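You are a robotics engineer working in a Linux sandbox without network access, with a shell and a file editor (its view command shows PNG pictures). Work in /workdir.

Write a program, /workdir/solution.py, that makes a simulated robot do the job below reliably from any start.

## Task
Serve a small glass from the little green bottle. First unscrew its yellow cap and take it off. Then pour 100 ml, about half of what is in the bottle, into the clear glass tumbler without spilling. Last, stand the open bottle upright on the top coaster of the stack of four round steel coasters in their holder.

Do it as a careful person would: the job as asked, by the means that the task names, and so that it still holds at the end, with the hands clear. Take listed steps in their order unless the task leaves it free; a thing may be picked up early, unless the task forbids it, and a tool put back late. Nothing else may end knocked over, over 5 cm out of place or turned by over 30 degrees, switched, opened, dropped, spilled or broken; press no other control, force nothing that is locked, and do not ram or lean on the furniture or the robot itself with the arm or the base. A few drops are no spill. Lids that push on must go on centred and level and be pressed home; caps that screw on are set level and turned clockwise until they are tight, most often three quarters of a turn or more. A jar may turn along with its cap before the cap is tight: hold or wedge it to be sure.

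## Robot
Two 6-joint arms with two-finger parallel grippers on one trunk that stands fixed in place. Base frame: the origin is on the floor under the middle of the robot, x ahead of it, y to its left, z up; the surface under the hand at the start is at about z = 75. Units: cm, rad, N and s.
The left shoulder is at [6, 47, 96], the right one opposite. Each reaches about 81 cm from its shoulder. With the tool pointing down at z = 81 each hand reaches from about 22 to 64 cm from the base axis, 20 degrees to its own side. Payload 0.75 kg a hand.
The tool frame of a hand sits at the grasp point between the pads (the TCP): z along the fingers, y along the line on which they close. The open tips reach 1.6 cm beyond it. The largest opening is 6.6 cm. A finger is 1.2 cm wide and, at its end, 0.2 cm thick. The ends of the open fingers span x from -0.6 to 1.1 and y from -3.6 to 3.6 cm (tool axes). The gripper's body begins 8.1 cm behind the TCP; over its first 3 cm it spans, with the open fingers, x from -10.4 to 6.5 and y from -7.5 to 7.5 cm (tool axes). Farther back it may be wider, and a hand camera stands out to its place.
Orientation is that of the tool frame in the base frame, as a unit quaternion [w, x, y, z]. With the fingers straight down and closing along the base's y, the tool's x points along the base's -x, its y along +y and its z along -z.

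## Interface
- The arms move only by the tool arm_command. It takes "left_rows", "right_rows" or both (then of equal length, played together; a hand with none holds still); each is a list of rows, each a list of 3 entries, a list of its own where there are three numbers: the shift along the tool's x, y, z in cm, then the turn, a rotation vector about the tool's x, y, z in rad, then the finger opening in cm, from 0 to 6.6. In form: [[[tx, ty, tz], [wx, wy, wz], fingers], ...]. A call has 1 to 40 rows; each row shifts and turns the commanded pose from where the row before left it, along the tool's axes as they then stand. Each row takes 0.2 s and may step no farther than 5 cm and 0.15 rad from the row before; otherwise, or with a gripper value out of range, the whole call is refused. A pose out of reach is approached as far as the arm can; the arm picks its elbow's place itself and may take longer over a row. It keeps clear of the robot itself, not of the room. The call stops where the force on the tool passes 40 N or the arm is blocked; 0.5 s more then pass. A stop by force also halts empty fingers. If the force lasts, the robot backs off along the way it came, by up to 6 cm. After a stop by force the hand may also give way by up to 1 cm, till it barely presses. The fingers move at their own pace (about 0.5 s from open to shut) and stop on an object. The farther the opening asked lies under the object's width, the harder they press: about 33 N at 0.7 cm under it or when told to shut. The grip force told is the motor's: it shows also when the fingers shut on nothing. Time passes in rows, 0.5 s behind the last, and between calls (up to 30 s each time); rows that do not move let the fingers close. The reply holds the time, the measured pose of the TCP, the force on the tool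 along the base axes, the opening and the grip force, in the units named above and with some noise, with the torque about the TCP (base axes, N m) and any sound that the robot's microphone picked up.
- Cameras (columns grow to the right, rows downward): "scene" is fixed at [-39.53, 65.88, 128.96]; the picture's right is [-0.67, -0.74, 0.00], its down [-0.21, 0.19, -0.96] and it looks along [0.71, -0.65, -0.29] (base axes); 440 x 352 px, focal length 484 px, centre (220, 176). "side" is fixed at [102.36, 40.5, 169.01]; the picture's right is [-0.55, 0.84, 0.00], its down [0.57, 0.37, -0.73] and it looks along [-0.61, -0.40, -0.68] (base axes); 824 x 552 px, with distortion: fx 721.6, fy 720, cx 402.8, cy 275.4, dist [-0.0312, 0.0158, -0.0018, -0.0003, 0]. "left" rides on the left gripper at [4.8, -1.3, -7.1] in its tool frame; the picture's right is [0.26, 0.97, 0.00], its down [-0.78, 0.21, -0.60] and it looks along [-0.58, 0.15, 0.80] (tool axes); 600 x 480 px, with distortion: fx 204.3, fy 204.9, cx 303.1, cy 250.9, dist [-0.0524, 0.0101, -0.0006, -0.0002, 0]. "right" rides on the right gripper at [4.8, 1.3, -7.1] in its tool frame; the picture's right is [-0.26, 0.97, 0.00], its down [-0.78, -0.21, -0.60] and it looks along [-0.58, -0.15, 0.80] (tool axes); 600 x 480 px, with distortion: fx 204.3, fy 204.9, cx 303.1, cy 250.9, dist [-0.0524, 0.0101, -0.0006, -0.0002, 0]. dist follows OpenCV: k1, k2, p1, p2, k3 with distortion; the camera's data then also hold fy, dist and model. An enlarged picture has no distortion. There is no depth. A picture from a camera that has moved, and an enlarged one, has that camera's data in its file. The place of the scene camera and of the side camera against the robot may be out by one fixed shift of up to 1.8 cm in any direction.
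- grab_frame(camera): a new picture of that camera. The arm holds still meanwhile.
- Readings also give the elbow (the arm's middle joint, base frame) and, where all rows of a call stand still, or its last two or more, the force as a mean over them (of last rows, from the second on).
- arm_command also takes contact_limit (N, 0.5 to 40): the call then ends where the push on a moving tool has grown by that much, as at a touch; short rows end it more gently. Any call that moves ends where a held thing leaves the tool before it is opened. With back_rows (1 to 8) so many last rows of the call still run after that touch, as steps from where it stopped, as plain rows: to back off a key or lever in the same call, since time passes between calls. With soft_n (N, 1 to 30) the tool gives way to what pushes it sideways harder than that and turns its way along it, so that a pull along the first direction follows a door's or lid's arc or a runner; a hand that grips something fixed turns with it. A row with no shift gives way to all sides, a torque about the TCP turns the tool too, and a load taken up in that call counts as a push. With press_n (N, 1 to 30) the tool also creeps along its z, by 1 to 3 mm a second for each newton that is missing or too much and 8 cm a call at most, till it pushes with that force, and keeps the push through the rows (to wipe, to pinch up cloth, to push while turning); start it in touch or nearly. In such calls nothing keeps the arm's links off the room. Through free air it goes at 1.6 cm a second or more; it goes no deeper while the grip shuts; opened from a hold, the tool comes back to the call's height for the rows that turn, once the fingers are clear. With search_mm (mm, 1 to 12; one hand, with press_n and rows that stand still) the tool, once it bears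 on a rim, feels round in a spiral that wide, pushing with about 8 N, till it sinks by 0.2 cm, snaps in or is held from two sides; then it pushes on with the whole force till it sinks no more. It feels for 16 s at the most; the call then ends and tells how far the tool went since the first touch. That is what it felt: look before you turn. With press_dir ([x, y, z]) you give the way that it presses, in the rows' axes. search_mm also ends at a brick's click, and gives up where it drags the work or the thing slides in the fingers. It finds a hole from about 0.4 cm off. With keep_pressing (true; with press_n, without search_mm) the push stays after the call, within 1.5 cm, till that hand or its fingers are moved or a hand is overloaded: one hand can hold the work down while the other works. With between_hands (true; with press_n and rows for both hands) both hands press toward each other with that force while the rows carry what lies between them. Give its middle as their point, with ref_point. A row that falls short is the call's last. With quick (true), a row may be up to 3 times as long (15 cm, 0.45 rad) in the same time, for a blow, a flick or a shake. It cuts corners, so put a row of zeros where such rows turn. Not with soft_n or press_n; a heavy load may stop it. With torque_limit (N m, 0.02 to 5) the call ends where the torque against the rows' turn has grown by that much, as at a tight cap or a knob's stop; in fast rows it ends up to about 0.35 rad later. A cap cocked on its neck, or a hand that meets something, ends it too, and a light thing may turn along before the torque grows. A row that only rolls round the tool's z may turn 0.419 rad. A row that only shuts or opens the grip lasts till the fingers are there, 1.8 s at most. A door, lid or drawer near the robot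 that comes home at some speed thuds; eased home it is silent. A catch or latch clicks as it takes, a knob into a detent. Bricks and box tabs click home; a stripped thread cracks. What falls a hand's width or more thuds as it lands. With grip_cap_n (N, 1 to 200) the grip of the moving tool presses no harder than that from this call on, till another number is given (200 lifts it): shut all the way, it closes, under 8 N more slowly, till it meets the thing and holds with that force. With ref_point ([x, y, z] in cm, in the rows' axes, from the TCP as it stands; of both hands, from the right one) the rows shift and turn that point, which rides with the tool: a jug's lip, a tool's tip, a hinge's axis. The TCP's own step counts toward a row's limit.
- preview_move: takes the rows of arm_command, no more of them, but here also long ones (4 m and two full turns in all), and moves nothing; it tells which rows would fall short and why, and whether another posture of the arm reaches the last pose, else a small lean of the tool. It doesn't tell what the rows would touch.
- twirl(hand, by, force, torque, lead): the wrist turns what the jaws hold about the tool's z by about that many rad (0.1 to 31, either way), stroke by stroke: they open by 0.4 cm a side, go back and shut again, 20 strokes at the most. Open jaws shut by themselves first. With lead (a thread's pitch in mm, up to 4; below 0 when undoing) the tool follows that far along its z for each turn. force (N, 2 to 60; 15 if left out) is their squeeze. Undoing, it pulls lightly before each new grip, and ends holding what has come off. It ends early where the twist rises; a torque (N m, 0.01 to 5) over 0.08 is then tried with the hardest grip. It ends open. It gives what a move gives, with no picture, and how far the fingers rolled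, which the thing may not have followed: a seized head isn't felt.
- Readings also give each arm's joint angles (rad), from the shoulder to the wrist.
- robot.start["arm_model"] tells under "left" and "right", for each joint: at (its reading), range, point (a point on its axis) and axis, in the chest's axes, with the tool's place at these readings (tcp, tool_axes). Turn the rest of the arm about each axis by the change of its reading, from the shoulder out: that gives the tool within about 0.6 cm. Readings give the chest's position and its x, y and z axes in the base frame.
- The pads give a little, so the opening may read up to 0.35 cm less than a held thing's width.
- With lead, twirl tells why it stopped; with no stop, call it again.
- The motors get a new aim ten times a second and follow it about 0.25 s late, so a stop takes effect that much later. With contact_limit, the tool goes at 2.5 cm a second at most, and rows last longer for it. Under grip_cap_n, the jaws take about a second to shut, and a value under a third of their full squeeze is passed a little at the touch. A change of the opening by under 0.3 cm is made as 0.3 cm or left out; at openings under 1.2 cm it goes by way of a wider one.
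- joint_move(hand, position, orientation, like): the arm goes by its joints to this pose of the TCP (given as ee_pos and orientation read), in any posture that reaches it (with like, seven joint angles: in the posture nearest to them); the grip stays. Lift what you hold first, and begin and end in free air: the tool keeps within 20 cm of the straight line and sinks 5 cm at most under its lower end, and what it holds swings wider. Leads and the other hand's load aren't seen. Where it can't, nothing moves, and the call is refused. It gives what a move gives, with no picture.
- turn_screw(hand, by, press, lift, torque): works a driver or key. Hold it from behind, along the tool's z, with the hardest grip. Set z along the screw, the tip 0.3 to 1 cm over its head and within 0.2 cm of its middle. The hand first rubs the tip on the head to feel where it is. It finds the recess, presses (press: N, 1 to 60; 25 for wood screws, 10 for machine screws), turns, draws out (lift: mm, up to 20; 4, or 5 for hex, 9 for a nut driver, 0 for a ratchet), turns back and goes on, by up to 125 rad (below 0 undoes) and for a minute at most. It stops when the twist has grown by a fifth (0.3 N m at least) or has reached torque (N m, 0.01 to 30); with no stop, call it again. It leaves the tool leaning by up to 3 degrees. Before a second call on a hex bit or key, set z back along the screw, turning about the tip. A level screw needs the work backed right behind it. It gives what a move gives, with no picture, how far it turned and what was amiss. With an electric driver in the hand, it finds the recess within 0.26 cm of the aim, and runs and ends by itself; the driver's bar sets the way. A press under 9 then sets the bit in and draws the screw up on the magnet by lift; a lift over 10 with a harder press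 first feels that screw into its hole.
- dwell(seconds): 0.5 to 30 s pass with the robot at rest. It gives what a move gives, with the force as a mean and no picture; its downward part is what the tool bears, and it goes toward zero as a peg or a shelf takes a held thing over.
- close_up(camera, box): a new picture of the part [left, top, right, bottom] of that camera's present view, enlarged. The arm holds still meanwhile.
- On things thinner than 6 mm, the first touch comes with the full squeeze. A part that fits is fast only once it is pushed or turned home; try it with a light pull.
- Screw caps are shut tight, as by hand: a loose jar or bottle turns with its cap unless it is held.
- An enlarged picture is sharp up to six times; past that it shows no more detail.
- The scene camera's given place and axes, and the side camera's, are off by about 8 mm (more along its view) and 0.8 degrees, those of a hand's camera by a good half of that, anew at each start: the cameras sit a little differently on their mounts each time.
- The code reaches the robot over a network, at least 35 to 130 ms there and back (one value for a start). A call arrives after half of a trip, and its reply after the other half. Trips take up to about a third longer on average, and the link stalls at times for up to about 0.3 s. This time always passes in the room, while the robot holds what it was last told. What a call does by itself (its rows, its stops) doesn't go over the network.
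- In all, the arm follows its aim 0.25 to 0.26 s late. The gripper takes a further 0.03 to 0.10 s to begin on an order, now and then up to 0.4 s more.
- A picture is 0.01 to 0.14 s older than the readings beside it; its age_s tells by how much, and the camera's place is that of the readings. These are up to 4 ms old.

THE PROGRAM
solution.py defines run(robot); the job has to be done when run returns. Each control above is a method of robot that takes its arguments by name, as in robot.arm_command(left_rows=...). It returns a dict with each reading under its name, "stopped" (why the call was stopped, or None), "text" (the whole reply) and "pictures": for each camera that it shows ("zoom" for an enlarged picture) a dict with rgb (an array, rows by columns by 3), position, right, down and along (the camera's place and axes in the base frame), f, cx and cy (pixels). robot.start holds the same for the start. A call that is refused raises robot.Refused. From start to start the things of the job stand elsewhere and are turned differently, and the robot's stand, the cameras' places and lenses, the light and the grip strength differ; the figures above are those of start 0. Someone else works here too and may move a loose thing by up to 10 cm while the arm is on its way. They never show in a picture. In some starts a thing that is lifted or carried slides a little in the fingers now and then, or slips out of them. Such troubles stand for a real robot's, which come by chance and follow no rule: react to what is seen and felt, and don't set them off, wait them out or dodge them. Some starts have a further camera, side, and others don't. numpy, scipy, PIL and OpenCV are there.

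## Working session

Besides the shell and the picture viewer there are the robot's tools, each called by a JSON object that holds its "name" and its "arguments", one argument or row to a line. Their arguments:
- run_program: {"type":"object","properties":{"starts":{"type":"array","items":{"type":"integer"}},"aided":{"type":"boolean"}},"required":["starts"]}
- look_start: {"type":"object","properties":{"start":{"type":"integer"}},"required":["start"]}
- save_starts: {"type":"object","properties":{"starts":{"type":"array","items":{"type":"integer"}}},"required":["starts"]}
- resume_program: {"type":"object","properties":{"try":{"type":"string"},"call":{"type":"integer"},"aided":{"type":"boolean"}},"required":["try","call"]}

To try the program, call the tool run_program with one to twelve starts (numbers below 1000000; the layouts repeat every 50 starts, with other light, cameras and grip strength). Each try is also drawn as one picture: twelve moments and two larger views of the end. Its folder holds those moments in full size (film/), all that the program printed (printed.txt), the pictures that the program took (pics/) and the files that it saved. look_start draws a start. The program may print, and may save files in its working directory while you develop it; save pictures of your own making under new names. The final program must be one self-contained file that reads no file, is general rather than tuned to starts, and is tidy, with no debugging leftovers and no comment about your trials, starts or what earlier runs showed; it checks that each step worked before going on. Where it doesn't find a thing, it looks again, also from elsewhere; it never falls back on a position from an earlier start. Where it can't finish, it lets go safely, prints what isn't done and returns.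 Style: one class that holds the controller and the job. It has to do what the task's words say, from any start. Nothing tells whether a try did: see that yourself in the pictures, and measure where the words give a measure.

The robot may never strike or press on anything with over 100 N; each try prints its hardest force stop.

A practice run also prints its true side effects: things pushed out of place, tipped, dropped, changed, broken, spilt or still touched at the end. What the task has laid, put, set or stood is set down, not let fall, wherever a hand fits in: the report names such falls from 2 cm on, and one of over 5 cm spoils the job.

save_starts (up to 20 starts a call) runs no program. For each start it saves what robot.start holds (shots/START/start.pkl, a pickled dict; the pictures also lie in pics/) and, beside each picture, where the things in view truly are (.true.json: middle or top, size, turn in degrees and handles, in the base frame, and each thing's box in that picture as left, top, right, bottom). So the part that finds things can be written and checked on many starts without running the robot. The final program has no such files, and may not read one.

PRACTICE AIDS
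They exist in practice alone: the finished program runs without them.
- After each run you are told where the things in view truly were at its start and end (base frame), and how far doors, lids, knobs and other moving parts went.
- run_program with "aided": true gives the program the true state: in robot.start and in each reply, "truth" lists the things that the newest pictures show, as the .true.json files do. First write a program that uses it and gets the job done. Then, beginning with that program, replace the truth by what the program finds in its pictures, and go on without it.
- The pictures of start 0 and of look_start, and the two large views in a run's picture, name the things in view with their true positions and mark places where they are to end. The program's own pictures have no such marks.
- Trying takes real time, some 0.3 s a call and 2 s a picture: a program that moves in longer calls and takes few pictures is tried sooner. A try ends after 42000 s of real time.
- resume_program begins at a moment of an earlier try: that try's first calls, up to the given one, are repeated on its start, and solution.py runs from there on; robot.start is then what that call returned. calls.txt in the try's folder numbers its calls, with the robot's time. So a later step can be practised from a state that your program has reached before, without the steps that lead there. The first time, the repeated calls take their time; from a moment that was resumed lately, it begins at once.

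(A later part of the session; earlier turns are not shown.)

{"name": "run_program", "arguments": {
  "starts": [7,9,1,16,15,19],
  "aided": true
}}

```text
start 7: the program ran to its end; ended at 190 s after 134 calls; force stops 1, the hardest at 58 N; side effects: none; picture: runs/022_start7/film.png
truly, at the start (base frame, cm): smoothie bottle middle [34.1, -9.3, 82.4], turned 49.0 degrees; tumbler middle [48.6, -2.0, 79.6], turned -132.0 degrees; steel coaster middle [46.0, 14.0, 77.7], turned -90.0 degrees; lid middle [34.1, -9.3, 89.4], turned 49.0 degrees; steel coaster middle [46.0, 14.0, 77.0], turned -90.0 degrees; paper tissue middle [27.3, 37.5, 87.3], its own corners [[26.3, 39.9, 81.0], [28.1, 34.9, 81.0], [28.4, 34.6, 93.5], [26.4, 40.6, 93.5]], 5% lying open; steel coaster middle [46.0, 14.0, 76.3], turned -90.0 degrees; steel coaster middle [46.0, 14.0, 75.6], turned -90.0 degrees; coaster holder middle [46.0, 14.0, 76.8], turned -90.0 degrees; tissue box middle [27.2, 37.5, 81.4], turned -70.0 degrees
truly, at the end (base frame, cm): smoothie bottle middle [46.3, 13.9, 85.5], turned 91.0 degrees; tumbler middle [49.3, -2.2, 79.6], turned -128.0 degrees; steel coaster middle [46.0, 13.9, 77.7], turned -90.0 degrees; lid middle [35.7, -4.0, 75.7], turned -54.0 degrees; steel coaster middle [46.0, 13.9, 77.0], turned -90.0 degrees; paper tissue middle [27.3, 37.5, 87.3], its own corners [[26.3, 39.9, 81.0], [28.1, 34.9, 81.0], [28.4, 34.6, 93.5], [26.4, 40.6, 93.5]], 5% lying open; steel coaster middle [46.0, 14.0, 76.3], turned -90.0 degrees; steel coaster middle [46.0, 14.0, 75.6], turned -90.0 degrees; coaster holder middle [46.0, 14.0, 76.8], turned -90.0 degrees; tissue box middle [27.2, 37.5, 81.4], turned -70.0 degrees; marble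 paperweight middle [63.5, 9.0, 78.6], turned -80.0 degrees; potted ivy middle [37.0, 58.2, 84.1], turned -90.0 degrees
truly, parts that move: near keyboard accent key slides from 0 (shut) to 4 (open) mm: -0 at the start, -0 to -0 on the way, -0 at the end; near keyboard tab key slides from 0 (shut) to 4 (open) mm: -0 at the start, -0 to -0 on the way, -0 at the end; near keyboard ctrl key slides from 0 (shut) to 4 (open) mm: -0 at the start, -0 to -0 on the way, -0 at the end; near keyboard caps key slides from 0 (shut) to 4 (open) mm: -0 at the start, -0 to -0 on the way, -0 at the end; near keyboard shift key slides from 0 (shut) to 4 (open) mm: -0 at the start, -0 to -0 on the way, -0 at the end; near keyboard fn key slides from 0 (shut) to 4 (open) mm: -0 at the start, -0 to -0 on the way, -0 at the end; near keyboard escape key slides from 0 (shut) to 4 (open) mm: -0 at the start, -0 to -0 on the way, -0 at the end; near keyboard one key slides from 0 (shut) to 4 (open) mm: -0 at the start, -0 to -0 on the way, -0 at the end
About 100 ml are in the tumbler.
Done: unscrewing the cap
Done: pouring 100 ml
Done: standing the bottle on the coasters

start 9: the program ran to its end; ended at 319 s after 251 calls; force stops 0; side effects: none; picture: runs/022_start9/film.png
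truly, at the start (base frame, cm): smoothie bottle middle [45.8, -2.5, 82.4], turned -137.0 degrees; tumbler middle [57.3, -2.2, 79.6], turned 113.0 degrees; steel coaster middle [46.0, 14.0, 77.7], turned -90.0 degrees; paper tissue middle [27.3, 37.5, 87.3], its own corners [[26.3, 39.9, 81.0], [28.1, 34.9, 81.0], [28.4, 34.6, 93.5], [26.4, 40.6, 93.5]], 5% lying open; lid middle [45.8, -2.5, 89.4], turned -137.0 degrees; steel coaster middle [46.0, 14.0, 77.0], turned -90.0 degrees; steel coaster middle [46.0, 14.0, 76.3], turned -90.0 degrees; steel coaster middle [46.0, 14.0, 75.6], turned -90.0 degrees; coaster holder middle [46.0, 14.0, 76.8], turned -90.0 degrees; tissue box middle [27.2, 37.5, 81.4], turned -70.0 degrees; marble paperweight middle [57.1, 16.0, 78.6], turned -80.0 degrees; potted ivy middle [37.0, 58.2, 84.1], turned -90.0 degrees
truly, at the end (base frame, cm): smoothie bottle middle [46.2, 13.8, 85.5], turned -99.0 degrees; tumbler middle [57.3, -2.2, 79.6], turned 113.0 degrees; steel coaster middle [46.1, 14.0, 77.7], turned -90.0 degrees; lid middle [37.9, 6.2, 75.7], turned 122.0 degrees; paper tissue middle [27.3, 37.5, 87.3], its own corners [[26.3, 39.9, 81.0], [28.1, 34.9, 81.0], [28.4, 34.6, 93.5], [26.4, 40.6, 93.5]], 5% lying open; steel coaster middle [46.1, 14.0, 77.0], turned -90.0 degrees; steel coaster middle [46.0, 14.0, 76.3], turned -90.0 degrees; steel coaster middle [46.0, 14.0, 75.6], turned -90.0 degrees; coaster holder middle [46.0, 14.0, 76.8], turned -90.0 degrees; marble paperweight middle [57.1, 16.0, 78.6], turned -80.0 degrees; tissue box middle [27.2, 37.5, 81.4], turned -70.0 degrees; near keyboard accent key middle [69.5, 2.9, 77.1], slid to -0.0 (shut 0.0, open 0.4); near keyboard escape key middle [69.5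, 5.4, 77.2], slid to -0.0 (shut 0.0, open 0.4); near keyboard tab key middle [70.0, 1.0, 77.0], slid to -0.0 (shut 0.0, open 0.4); near keyboard ctrl key middle [69.9, -4.7, 76.9], slid to -0.0 (shut 0.0, open 0.4); near keyboard caps key middle [70.3, -0.8, 77.0], slid to -0.0 (shut 0.0, open 0.4)
truly, parts that move: near keyboard ctrl key slides from 0 (shut) to 4 (open) mm: -0 at the start, -0 to -0 on the way, -0 at the end; near keyboard shift key slides from 0 (shut) to 4 (open) mm: -0 at the start, -0 to -0 on the way, -0 at the end; near keyboard caps key slides from 0 (shut) to 4 (open) mm: -0 at the start, -0 to -0 on the way, -0 at the end; near keyboard tab key slides from 0 (shut) to 4 (open) mm: -0 at the start, -0 to -0 on the way, -0 at the end; near keyboard accent key slides from 0 (shut) to 4 (open) mm: -0 at the start, -0 to -0 on the way, -0 at the end; near keyboard fn key slides from 0 (shut) to 4 (open) mm: -0 at the start, -0 to -0 on the way, -0 at the end; near keyboard escape key slides from 0 (shut) to 4 (open) mm: -0 at the start, -0 to -0 on the way, -0 at the end; near keyboard one key slides from 0 (shut) to 4 (open) mm: -0 at the start, -0 to -0 on the way, -0 at the end
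Mishap: the bottle has slid in the fingers
Mishap: the bottle has slid in the fingers
About 100 ml are in the tumbler.
Done: unscrewing the cap
Done: pouring 100 ml
Done: standing the bottle on the coasters

start 1: the program ran to its end; ended at 237 s after 171 calls; force stops 1, the hardest at 40 N; side effects: none; picture: runs/022_start1/film.png
truly, at the start (base frame, cm): smoothie bottle middle [38.5, 0.8, 82.4], turned 38.0 degrees; tumbler middle [59.4, -6.1, 79.6], turned 12.0 degrees; steel coaster middle [46.0, 19.0, 77.7], turned -90.0 degrees; lid middle [38.5, 0.8, 89.4], turned 38.0 degrees; steel coaster middle [46.0, 19.0, 77.0], turned -90.0 degrees; steel coaster middle [46.0, 19.0, 76.3], turned -90.0 degrees; steel coaster middle [46.0, 19.0, 75.6], turned -90.0 degrees; coaster holder middle [46.0, 19.0, 76.8], turned -90.0 degrees; paper tissue middle [27.3, 42.5, 87.3], its own corners [[26.3, 44.9, 81.0], [28.1, 39.9, 81.0], [28.4, 39.6, 93.5], [26.4, 45.6, 93.5]], 5% lying open; marble paperweight middle [58.3, 21.0, 78.6], turned -80.0 degrees; tissue box middle [27.2, 42.5, 81.4], turned -70.0 degrees
truly, at the end (base frame, cm): smoothie bottle middle [46.3, 18.7, 85.5], turned 71.0 degrees; tumbler middle [59.4, -6.1, 79.6], turned 12.0 degrees; steel coaster middle [46.1, 19.0, 77.7], turned -91.0 degrees; lid middle [38.6, 6.6, 75.7], turned -132.0 degrees; steel coaster middle [46.1, 19.0, 77.0], turned -91.0 degrees; steel coaster middle [46.0, 19.0, 76.3], turned -90.0 degrees; steel coaster middle [46.0, 19.0, 75.6], turned -90.0 degrees; coaster holder middle [46.0, 19.0, 76.8], turned -90.0 degrees; paper tissue middle [27.3, 42.5, 87.3], its own corners [[26.3, 44.9, 81.0], [28.1, 39.9, 81.0], [28.4, 39.6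, 93.5], [26.4, 45.6, 93.5]], 5% lying open; marble paperweight middle [58.3, 21.0, 78.6], turned -80.0 degrees; tissue box middle [27.2, 42.5, 81.4], turned -70.0 degrees; near keyboard accent key middle [70.7, 7.9, 77.1], slid to -0.0 (shut 0.0, open 0.4); near keyboard escape key middle [70.7, 10.4, 77.2], slid to -0.0 (shut 0.0, open 0.4); near keyboard tab key middle [71.2, 6.0, 77.0], slid to -0.0 (shut 0.0, open 0.4); near keyboard ctrl key middle [71.1, 0.3, 76.9], slid to -0.0 (shut 0.0, open 0.4); near keyboard caps key middle [71.5, 4.2, 77.0], slid to -0.0 (shut 0.0, open 0.4)
truly, parts that move: near keyboard ctrl key slides from 0 (shut) to 4 (open) mm: -0 at the start, -0 to -0 on the way, -0 at the end; near keyboard caps key slides from 0 (shut) to 4 (open) mm: -0 at the start, -0 to -0 on the way, -0 at the end; near keyboard shift key slides from 0 (shut) to 4 (open) mm: -0 at the start, -0 to -0 on the way, -0 at the end; near keyboard tab key slides from 0 (shut) to 4 (open) mm: -0 at the start, -0 to -0 on the way, -0 at the end; near keyboard accent key slides from 0 (shut) to 4 (open) mm: -0 at the start, -0 to -0 on the way, -0 at the end; near keyboard escape key slides from 0 (shut) to 4 (open) mm: -0 at the start, -0 to -0 on the way, -0 at the end; near keyboard one key slides from 0 (shut) to 4 (open) mm: -0 at the start, -0 to -0 on the way, -0 at the end; near keyboard function one key slides from 0 (shut) to 4 (open) mm: -0 at the start, -0 to -0 on the way, -0 at the end
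About 100 ml are in the tumbler.
Done: unscrewing the cap
Done: pouring 100 ml
Done: standing the bottle on the coasters

start 16: the program ran to its end; ended at 208 s after 151 calls; force stops 0; side effects: none; picture: runs/022_start16/film.png
truly, at the start (base frame, cm): smoothie bottle middle [36.8, 5.6, 82.4], turned -85.0 degrees; tumbler middle [48.4, 3.2, 79.6], turned -33.0 degrees; steel coaster middle [46.0, 19.0, 77.7], turned -90.0 degrees; lid middle [36.8, 5.6, 89.4], turned -85.0 degrees; paper tissue middle [27.3, 42.5, 87.3], its own corners [[26.3, 44.9, 81.0], [28.1, 39.9, 81.0], [28.5, 39.6, 93.5], [26.4, 45.6, 93.5]], 5% lying open; tissue box middle [27.2, 42.5, 81.4], turned -70.0 degrees; steel coaster middle [46.0, 19.0, 77.0], turned -90.0 degrees; steel coaster middle [46.0, 19.0, 76.3], turned -90.0 degrees; steel coaster middle [46.0, 19.0, 75.6], turned -90.0 degrees; coaster holder middle [46.0, 19.0, 76.8], turned -90.0 degrees
truly, at the end (base frame, cm): smoothie bottle middle [46.5, 19.6, 85.5], turned -62.0 degrees; tumbler middle [48.4, 3.2, 79.6], turned -33.0 degrees; steel coaster middle [46.0, 18.9, 77.7], turned -90.0 degrees; lid middle [35.9, -4.7, 75.7], turned -27.0 degrees; steel coaster middle [46.0, 19.0, 77.0], turned -90.0 degrees; steel coaster middle [46.0, 19.0, 76.3], turned -90.0 degrees; steel coaster middle [46.0, 19.0, 75.6], turned -90.0 degrees; coaster holder middle [46.0, 19.0, 76.8], turned -90.0 degrees; paper tissue middle [27.3, 42.5, 87.3], its own corners [[26.3, 44.9, 81.0], [28.1, 39.9, 81.0], [28.5, 39.6, 93.5], [26.4, 45.6, 93.5]], 5% lying open; marble paperweight middle [63.5, 17.3, 78.6], turned -80.0 degrees; tissue box middle [27.2, 42.5, 81.4], turned -70.0 degrees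; near keyboard tab key middle [76.4, 2.3, 77.0], slid to -0.0 (shut 0.0, open 0.4); near keyboard caps key middle [76.7, 0.4, 77.0], slid to -0.0 (shut 0.0, open 0.4); near keyboard ctrl key middle [76.3, -3.4, 76.9], slid to -0.0 (shut 0.0, open 0.4)
truly, parts that move: desk lamp arm turns from 0 (shut) to 60 (open) degrees: -0 at the start, -0 to -0 on the way, -0 at the end; wooden lamp tag turns from -8 (shut) to 68 (open) degrees: -0 at the start, -0 to -0 on the way, -0 at the end; near keyboard escape key slides from 0 (shut) to 4 (open) mm: -0 at the start, -0 to -0 on the way, -0 at the end; near keyboard accent key slides from 0 (shut) to 4 (open) mm: -0 at the start, -0 to -0 on the way, -0 at the end; near keyboard tab key slides from 0 (shut) to 4 (open) mm: -0 at the start, -0 to -0 on the way, -0 at the end; near keyboard caps key slides from 0 (shut) to 4 (open) mm: -0 at the start, -0 to -0 on the way, -0 at the end; near keyboard one key slides from 0 (shut) to 4 (open) mm: -0 at the start, -0 to -0 on the way, -0 at the end; near keyboard ctrl key slides from 0 (shut) to 4 (open) mm: -0 at the start, -0 to -0 on the way, -0 at the end
About 100 ml are in the tumbler.
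Done: unscrewing the cap
Done: pouring 100 ml
Done: standing the bottle on the coasters

start 15: the program ran to its end; ended at 251 s after 185 calls; force stops 1, the hardest at 40 N; side effects: none; picture: runs/022_start15/film.png
truly, at the start (base frame, cm): smoothie bottle middle [43.0, 4.7, 82.4], turned 123.0 degrees; tumbler middle [59.1, 0.9, 79.6], turned -168.0 degrees; steel coaster middle [46.0, 19.0, 77.7], turned -90.0 degrees; lid middle [43.0, 4.7, 89.4], turned 123.0 degrees; paper tissue middle [27.3, 42.5, 87.3], its own corners [[26.3, 44.9, 81.0], [28.1, 39.9, 81.0], [28.4, 39.6, 93.5], [26.4, 45.6, 93.5]], 5% lying open; steel coaster middle [46.0, 19.0, 77.0], turned -90.0 degrees; steel coaster middle [46.0, 19.0, 76.3], turned -90.0 degrees; tissue box middle [27.2, 42.5, 81.4], turned -70.0 degrees; steel coaster middle [46.0, 19.0, 75.6], turned -90.0 degrees; coaster holder middle [46.0, 19.0, 76.8], turned -90.0 degrees
truly, at the end (base frame, cm): smoothie bottle middle [46.1, 18.8, 85.5], turned 124.0 degrees; tumbler middle [59.1, 0.9, 79.6], turned -168.0 degrees; steel coaster middle [46.0, 18.9, 77.7], turned -90.0 degrees; lid middle [37.5, -5.6, 75.7], turned -133.0 degrees; steel coaster middle [46.0, 18.9, 77.0], turned -90.0 degrees; steel coaster middle [46.0, 18.9, 76.3], turned -90.0 degrees; steel coaster middle [46.0, 19.0, 75.6], turned -90.0 degrees; coaster holder middle [46.0, 19.0, 76.8], turned -90.0 degrees; paper tissue middle [27.3, 42.5, 87.3], its own corners [[26.3, 44.9, 81.0], [28.1, 39.9, 81.0], [28.4, 39.6, 93.5], [26.4, 45.6, 93.5]], 5% lying open; tissue box middle [27.2, 42.5, 81.4], turned -70.0 degrees; marble paperweight middle [63.5, 30.3, 78.6], turned -80.0 degrees; near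 keyboard ctrl key middle [76.3, 9.6, 76.9], slid to -0.0 (shut 0.0, open 0.4); near keyboard caps key middle [76.7, 13.5, 77.0], slid to -0.0 (shut 0.0, open 0.4)
truly, parts that move: near keyboard ctrl key slides from 0 (shut) to 4 (open) mm: -0 at the start, -0 to -0 on the way, -0 at the end; near keyboard accent key slides from 0 (shut) to 4 (open) mm: -0 at the start, -0 to -0 on the way, -0 at the end; near keyboard tab key slides from 0 (shut) to 4 (open) mm: -0 at the start, -0 to -0 on the way, -0 at the end; near keyboard caps key slides from 0 (shut) to 4 (open) mm: -0 at the start, -0 to -0 on the way, -0 at the end; near keyboard escape key slides from 0 (shut) to 4 (open) mm: -0 at the start, -0 to -0 on the way, -0 at the end; near keyboard shift key slides from 0 (shut) to 4 (open) mm: -0 at the start, -0 to -0 on the way, -0 at the end; near keyboard fn key slides from 0 (shut) to 4 (open) mm: -0 at the start, -0 to -0 on the way, -0 at the end; near keyboard alt key slides from 0 (shut) to 4 (open) mm: -0 at the start, -0 to -0 on the way, -0 at the end
Mishap: the bottle has slid in the fingers
About 100 ml are in the tumbler.
Done: unscrewing the cap
Done: pouring 100 ml
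Done: standing the bottle on the coasters

start 19: the program ran to its end; ended at 352 s after 261 calls; force stops 0; side effects: none; picture: runs/022_start19/film.png
truly, at the start (base frame, cm): smoothie bottle middle [39.9, -8.6, 82.4], turned -150.0 degrees; tumbler middle [57.6, -1.2, 79.6], turned -40.0 degrees; steel coaster middle [46.0, 14.0, 77.7], turned -90.0 degrees; lid middle [39.9, -8.6, 89.4], turned -150.0 degrees; steel coaster middle [46.0, 14.0, 77.0], turned -90.0 degrees; steel coaster middle [46.0, 14.0, 76.3], turned -90.0 degrees; steel coaster middle [46.0, 14.0, 75.6], turned -90.0 degrees; coaster holder middle [46.0, 14.0, 76.8], turned -90.0 degrees; paper tissue middle [27.3, 37.5, 87.3], its own corners [[26.3, 39.9, 81.0], [28.1, 34.9, 81.0], [28.4, 34.6, 93.5], [26.4, 40.6, 93.5]], 5% lying open; tissue box middle [27.2, 37.5, 81.4], turned -70.0 degrees; marble paperweight middle [63.5, 20.3, 78.6], turned -80.0 degrees
truly, at the end (base frame, cm): smoothie bottle middle [46.4, 13.8, 85.5], turned -144.0 degrees; tumbler middle [57.6, -1.2, 79.6], turned -40.0 degrees; steel coaster middle [46.0, 14.0, 77.7], turned -90.0 degrees; lid middle [37.7, -5.4, 75.7], turned 0.0 degrees; steel coaster middle [46.0, 14.0, 77.0], turned -90.0 degrees; steel coaster middle [46.0, 14.0, 76.3], turned -90.0 degrees; paper tissue middle [27.3, 37.5, 87.3], its own corners [[26.3, 39.9, 81.0], [28.1, 34.9, 81.0], [28.4, 34.6, 93.5], [26.4, 40.6, 93.5]], 5% lying open; steel coaster middle [46.0, 14.0, 75.6], turned -90.0 degrees; coaster holder middle [46.0, 14.0, 76.8], turned -90.0 degrees; tissue box middle [27.2, 37.5, 81.4], turned -70.0 degrees; marble paperweight middle [63.5, 20.3, 78.6], turned -80.0 degrees;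 potted ivy middle [37.0, 58.2, 84.1], turned -90.0 degrees; near keyboard ctrl key middle [76.3, -0.4, 76.9], slid to -0.0 (shut 0.0, open 0.4)
truly, parts that move: near keyboard ctrl key slides from 0 (shut) to 4 (open) mm: -0 at the start, -0 to -0 on the way, -0 at the end; near keyboard accent key slides from 0 (shut) to 4 (open) mm: -0 at the start, -0 to -0 on the way, -0 at the end; near keyboard tab key slides from 0 (shut) to 4 (open) mm: -0 at the start, -0 to -0 on the way, -0 at the end; near keyboard caps key slides from 0 (shut) to 4 (open) mm: -0 at the start, -0 to -0 on the way, -0 at the end; near keyboard escape key slides from 0 (shut) to 4 (open) mm: -0 at the start, -0 to -0 on the way, -0 at the end; near keyboard shift key slides from 0 (shut) to 4 (open) mm: -0 at the start, -0 to -0 on the way, -0 at the end; near keyboard fn key slides from 0 (shut) to 4 (open) mm: -0 at the start, -0 to -0 on the way, -0 at the end; near keyboard function one key slides from 0 (shut) to 4 (open) mm: -0 at the start, -0 to -0 on the way, -0 at the end
Mishap: the bottle has slid in the fingers
Mishap: the bottle has slid in the fingers
About 100 ml are in the tumbler.
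Done: unscrewing the cap
Done: pouring 100 ml
Done: standing the bottle on the coasters
```

```bash
cd /workdir; f(){ cut -c1-${2:-200} runs/$1/notes.txt | grep -v "^  File\|^    \|^$\|Traceback"; }; f 022_start7 | sed -n '8,75p'
```

```text
[27.1 w73 p13]  see l bottle q0.73 e[-0.86 -0.24  0.05] a2.7
[27.1 w74 p14]  see l tumbler q0.51 e[-0.65 -1.1  -0.41] a3.4
[32.6 w82 p15]  see l bottle q0.69 e[-1.21 -0.37 -0.18] a2.4 0.51 0.42
[34.3 w84 p16]  see l bottle q0.65 e[-1.02 -0.34 -0.25] a2.2
[35.9 w88 p17]  see l bottle q0.69 e[-0.9  -0.34 -0.3 ] a2.5
[39.3 w95 p17]  fingers left 4.0 5.2 at [33.42 -9.89 80.04] moved [-0.01 -0.1   0.02] B[34.1, -9.4, 82.4] tilt 0 lid [34.1, -9.4, 89.4]
[39.3 w95 p17] TAKE_BOTTLE  L [33.42 -9.89 80.04] [ 1.02  1.43  0.21 -0.44 -0.1 ] helper [ 27.93 -19.13 107.74] B[34.1, -9.4, 82.4] tilt 0
[40.7 w97 p17]  fingers left 6.6 6.6 at [33.41 -9.83 79.91] moved [-0.01  0.06 -0.13] B[34.1, -9.4, 82.4] tilt 0 lid [34.1, -9.4, 89.4]
[43.1 w101 p18]  see l bottle q0.66 e[-1.11 -0.39 -0.49] a2.6
[44.5 w104 p19]  see l bottle q0.71 e[-1.02 -0.41 -0.29] a2.6
[47.8 w109 p19]  fingers left 4.0 5.12 at [33.17 -9.98 82.01] moved [ 0.06  0.   -0.09] B[34.0, -9.5, 82.4] tilt 0 lid [34.0, -9.5, 89.4]
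[47.8 w109 p19] REGRIP  L [33.17 -9.98 82.01] [ 1.05  1.48  0.13 -0.74 -0.04] helper [ 27.93 -19.14 107.78] B[34.0, -9.5, 82.4] tilt 0
[54.8 w126 p20]  see r bottle q0.76 e[-0.58 -0.46 -0.16] a4.4 0.50
[57.3 w132 p21]  see r bottle q0.63 e[-0.44 -0.28  0.12] a4.5 0.53
[60.4 w140 p21]  fingers right 2.8 3.86 at [33.65 -9.81 90.35] moved [ 0.36 -0.2  -0.05] B[33.9, -9.6, 82.4] tilt 1 lid [33.8, -9.6, 89.4]
[60.4 w140 p21] GRIP_CAP  L [ 33.11 -10.12  81.99] [ 1.05  1.48  0.13 -0.74 -0.03] helper [33.65 -9.81 90.35] B[33.9, -9.6, 82.4] tilt 1
[75.6 w185 p21] UNSCREW True L [ 32.86 -10.26  82.02] [ 1.06  1.47  0.14 -0.74 -0.04] helper [33.44 -9.99 93.1 ] B[33.7, -9.7, 82.4] tilt 1
[77.2 w190 p21] UNCAP  L [ 32.86 -10.26  82.02] [ 1.06  1.47  0.14 -0.74 -0.04] helper [ 28.74 -16.04  97.29] B[33.7, -9.7, 82.4] tilt 1
[78.7 w208 p21]  fingers left 6.6 6.6 at [ 32.98 -10.19  82.01] moved [ 0.12  0.07 -0.01] B[33.6, -9.5, 82.4] tilt 0 lid [29.1, -16.1, 96.4]
[80.3 w213 p22]  see l bottle q0.67 e[-0.96 -0.4  -0.28] a2.6 0.67
[82.4 w219 p23]  see l bottle q0.65 e[-0.86 -0.43 -0.26] a2.7 0.43
[85.6 w226 p23]  fingers left 4.0 5.16 at [ 32.98 -10.16  79.99] moved [ 0.07  0.01 -0.01] B[33.6, -9.6, 82.4] tilt 0 lid [29.0, -16.1, 96.4]
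[85.6 w226 p23] REGRIP  L [ 32.98 -10.16  79.99] [ 1.02  1.42  0.16 -0.42 -0.08] helper [ 28.59 -16.21  97.28] B[33.6, -9.6, 82.4] tilt 0
[87.6 w233 p24]  grip h5.43 [-0.89 -0.01 -0.46]  5.16
[91.7 w247 p25]  grip h5.42 [-0.89 -0.01 -0.46]  5.16
[91.7 w247 p25] CARRY  L [30.83  7.64 82.43] [ 0.69  2.14 -0.   -0.81  0.04] helper [ 28.55 -16.25  97.33] B[31.3, 8.4, 84.8] tilt 2
[101.3 w271 p25]  lower right [35.53 -4.   78.79] [35.57 -4.02 76.76] [-3.6, -4.4, 23.9]
[102.1 w272 p25] STOP arm_command stopped in row 1 (right hand): the force on the tool passed its limit at 58 N (the readings are from after the stop); the commanded pose is now the measured one ['t: 
[102.1 w272 p25]  fingers right 5.6 4.56 at [35.5  -4.27 76.84] moved [-0.07 -0.25  0.08] B[31.3, 8.6, 84.9] tilt 2 lid [35.7, -4.0, 75.7]
[104.9 w279 p25] PUT_CAP_DOWN  L [30.85  7.86 82.57] [ 0.68  2.15 -0.01 -0.82  0.04] helper [35.24 -4.17 96.12] B[31.3, 8.6, 84.9] tilt 2
[109.1 w287 p26]  see r tumbler q0.46 e[ 2.23 -1.07  1.17] a3.5
[109.1 w287 p26] WATCH  L [30.81  7.87 82.52] [ 0.68  2.15 -0.01 -0.82  0.04] helper [ 44.81 -22.36  96.72] B[31.3, 8.6, 84.8] tilt 2
[111.7 w294 p27]  grip h5.43 [-0.89 -0.01 -0.46]  5.16
[113.6 w299 p28]  grip h5.44 [-0.89 -0.01 -0.46]  5.16
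[116.7 w307 p29]  grip h5.42 [-0.89 -0.01 -0.46]  5.16
[118.3 w312 p30]  grip h5.44 [-0.89 -0.01 -0.46]  5.16
[120.2 w317 p31]  grip h5.46 [-0.89 -0.02 -0.46]  5.16
[123.3 w324 p32]  grip h5.41 [-0.89 -0.01 -0.46]  5.16
[126.1 w330 p33]  grip h5.44 [-0.89 -0.02 -0.46]  5.16
[127.7 w334 p34]  grip h5.43 [-0.89 -0.01 -0.46]  5.16
[127.7 w334 p34] CARRY  L [ 41.25 -11.81  86.24] [ 1.03  1.11  1.38 -0.26 -1.2 ] helper [ 44.81 -22.45  96.32] B[41.8, -11.2, 88.8] tilt 1
[133.0 w346 p35]  grip h5.43 [-0.89 -0.01 -0.45]  5.16
[133.0 w348 p36]  refit tumbler q0.37 [ 0.77  0.38 -0.33] 1.1
[133.0 w349 p37]  cmp tumbler q0.63 dplace [-1.76 -0.22 -0.45] daxis 2.2 tilt 21.0 mid [-7.15 -7.78 13.67] true (array([-6.3, -7.4, 15.8]), 21)
[135.8 w354 p38]  grip h5.43 [-0.9  -0.01 -0.44]  5.16
[135.8 w356 p39]  refit tumbler q0.47 [-0.17 -0.48  0.21] 1.5
[135.8 w357 p40]  cmp tumbler q0.58 dplace [-0.05 -0.89  0.25] daxis 1.0 tilt 37.0 mid [-7.77 -6.02 13.39] true (array([-6.5, -6.1, 15.4]), 37)
[139.2 w364 p41]  grip h5.41 [-0.89 -0.02 -0.45]  5.16
[139.2 w366 p42]  refit tumbler q0.43 [-0.01 -0.01 -0.01] 0.2
[139.2 w367 p43]  cmp tumbler q0.59 dplace [ 0.04  0.44 -0.14] daxis 4.0 tilt 43.0 mid [-7.53 -6.67 12.69] true (array([-5.9, -6.4, 14.5]), 44)
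[145.5 w378 p44]  gauge 0.0 tilt 53.9 [41.77 -9.94 87.66] B[43.8, -8.0, 89.3] tilt 55
[149.4 w384 p44] POUR  L [ 39.11 -12.25  87.44] [ 1.02  1.24  0.61 -0.48 -0.44] helper [ 44.84 -22.46  96.19] B[39.7, -11.1, 89.9] tilt 12
[155.6 w399 p45]  grip h5.46 [-0.89 -0.01 -0.46]  5.16
[161.3 w411 p46]  grip h5.61 [-0.9   0.   -0.44]  5.04
[162.9 w416 p47]  grip h5.65 [-0.9   0.   -0.45]  5.04
[165.4 w422 p48]  grip h5.60 [-0.9   0.   -0.44]  5.04
[167.3 w426 p49]  grip h5.64 [-0.9   0.   -0.44]  5.04
[169.9 w433 p50]  grip h5.71 [-0.89  0.   -0.45]  5.04
[169.9 w433 p50] CARRY  L [46.44 13.05 86.41] [ 0.66  1.87 -0.7  -0.55  0.47] helper [ 44.84 -22.44  96.1 ] B[46.4, 14.0, 88.4] tilt 3
[174.0 w440 p51]  see r coasters q0.51 e[ 1.53 -1.41  0.43] a4.9
[174.0 w440 p51] WATCH  L [46.58 13.01 86.4 ] [ 0.66  1.86 -0.7  -0.55  0.47] helper [37.77 -1.28 99.74] B[46.5, 14.0, 88.4] tilt 3
[174.0 w442 p52]  cmp coasters q0.68 dplace [-1.43  0.5  -0.12] daxis 2.7 tilt 2.6 mid [ 0.47 -0.07 11.32] true (array([ 0.5,  0. , 13.4]), 3)
[175.6 w445 p53]  cmp coasters q0.66 dplace [-0.07 -0.09  0.05] daxis 0.8 tilt 1.1 mid [-0.03  0.05 10.46] true (array([-0.1,  0. , 12.6]), 1)
[176.7 w448 p54]  cmp coasters q0.62 dplace [-0.08 -0.04  0.01] daxis 2.5 tilt 2.7 mid [0.03 0.11 9.76] true (array([-0.1,  0. , 11.9]), 1)
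[181.8 w460 p54]  lower left [46.08 12.98 84.45] [46.23 12.79 83.44] [2.1, -2.4, 10.7]
[181.8 w462 p55]  cmp coasters q0.65 dplace [ 0.01 -0.    0.03] daxis 1.3 tilt 0.6 mid [ 0.26 -0.16  8.27] true (array([ 0.1, -0.3, 10.4]), 2)
[183.5 w473 p55]  fingers left 6.6 6.56 at [45.68 13.13 82.11] moved [-0.55  0.34 -1.33] B[46.3, 13.9, 85.5] tilt 0 lid [35.7, -4.0, 75.7]
[189.6 w481 p55] LET_GO  L [ 28.29  18.86 108.12] [-0.19  1.84  0.25  0.88 -0.41] helper [37.75 -1.34 99.3 ] B[46.3, 13.9, 85.5] tilt 0
```

```bash
cd /workdir; for s in 9 1 16 15 19; do echo "== $s"; awk '/ grip h/{printf "%s%s ", $5, ($0~/NOFIT/?"N":"")} /REGRIP/{printf "REGRIP "} /TAKE_B/{printf "TAKE "} /RECOVER/{printf "**REC** "} /CARRY/{printf "| "} /POUR /{printf "POUR "} /STOP/{printf "STOP "} /UNCAP/{printf "UNCAP "} /STAND_AT/{printf "STAND "}' runs/022_start$s/notes.txt; echo; grep -h "STOP" runs/022_start$s/notes.txt | cut -c1-170; done
```

```text
== 9
TAKE h7.94 **REC** h7.94 h7.91 | STAND REGRIP h5.26 h5.46 | STAND REGRIP UNCAP REGRIP h5.32 h5.27 | h5.34 h5.29 h5.30 h5.35 | h5.26 h5.29 h5.24 POUR h5.30 h5.28 h5.37 h5.32 | STAND TAKE h5.12 h8.29 **REC** h8.68 h8.71 | STAND REGRIP h5.29 h5.46 h5.44 h5.75 h5.43 h5.49 | 
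== 1
TAKE h5.29 h5.33 | STAND REGRIP UNCAP REGRIP h5.41 h5.40 | h5.43 STOP h5.39 h5.41 | h5.45 h5.39 h5.44 POUR h5.42 h5.41 | STAND TAKE h5.36 h5.39 h5.34 h5.43 h5.42 h5.35 | 
[136.2 w349 p29] STOP arm_command stopped in row 3 (right hand): the force on the tool passed its limit at 40 N (the readings are from after the stop); the commanded pose
== 16
TAKE h5.02 h5.26 | STAND REGRIP UNCAP REGRIP h5.32 h5.64 | h5.39 h5.37 h5.62 h5.65 | h5.36 h5.67 h5.60 POUR h5.35 h5.33 h5.55 h5.55 h5.51 h5.64 | 
== 15
TAKE h7.64 **REC** h7.65 h7.65N h10.43 | STOP STAND REGRIP h5.48 h5.71 | STAND REGRIP UNCAP REGRIP h5.20 h5.53 | h5.57 h5.56 h5.56 | h5.53 h5.55 h5.56 POUR h5.64 h5.80 h5.80 h5.87 | 
[61.1 w161 p21] STOP arm_command stopped in row 1 (left hand): the force on the tool passed its limit at 40 N (the readings are from after the stop); the commanded pose i
== 19
TAKE REGRIP UNCAP REGRIP h6.52 h6.53 | h6.57 | STAND TAKE h8.42 **REC** h8.41 h8.37 | STAND REGRIP h5.24 h7.81 **REC** h8.05 h8.03 | STAND REGRIP h5.38 h5.38 h5.43 h5.35 | h5.37 h5.38 h5.43 POUR h5.57 h5.56 | STAND TAKE h5.08 h5.09 h5.12 h5.11 | 
```

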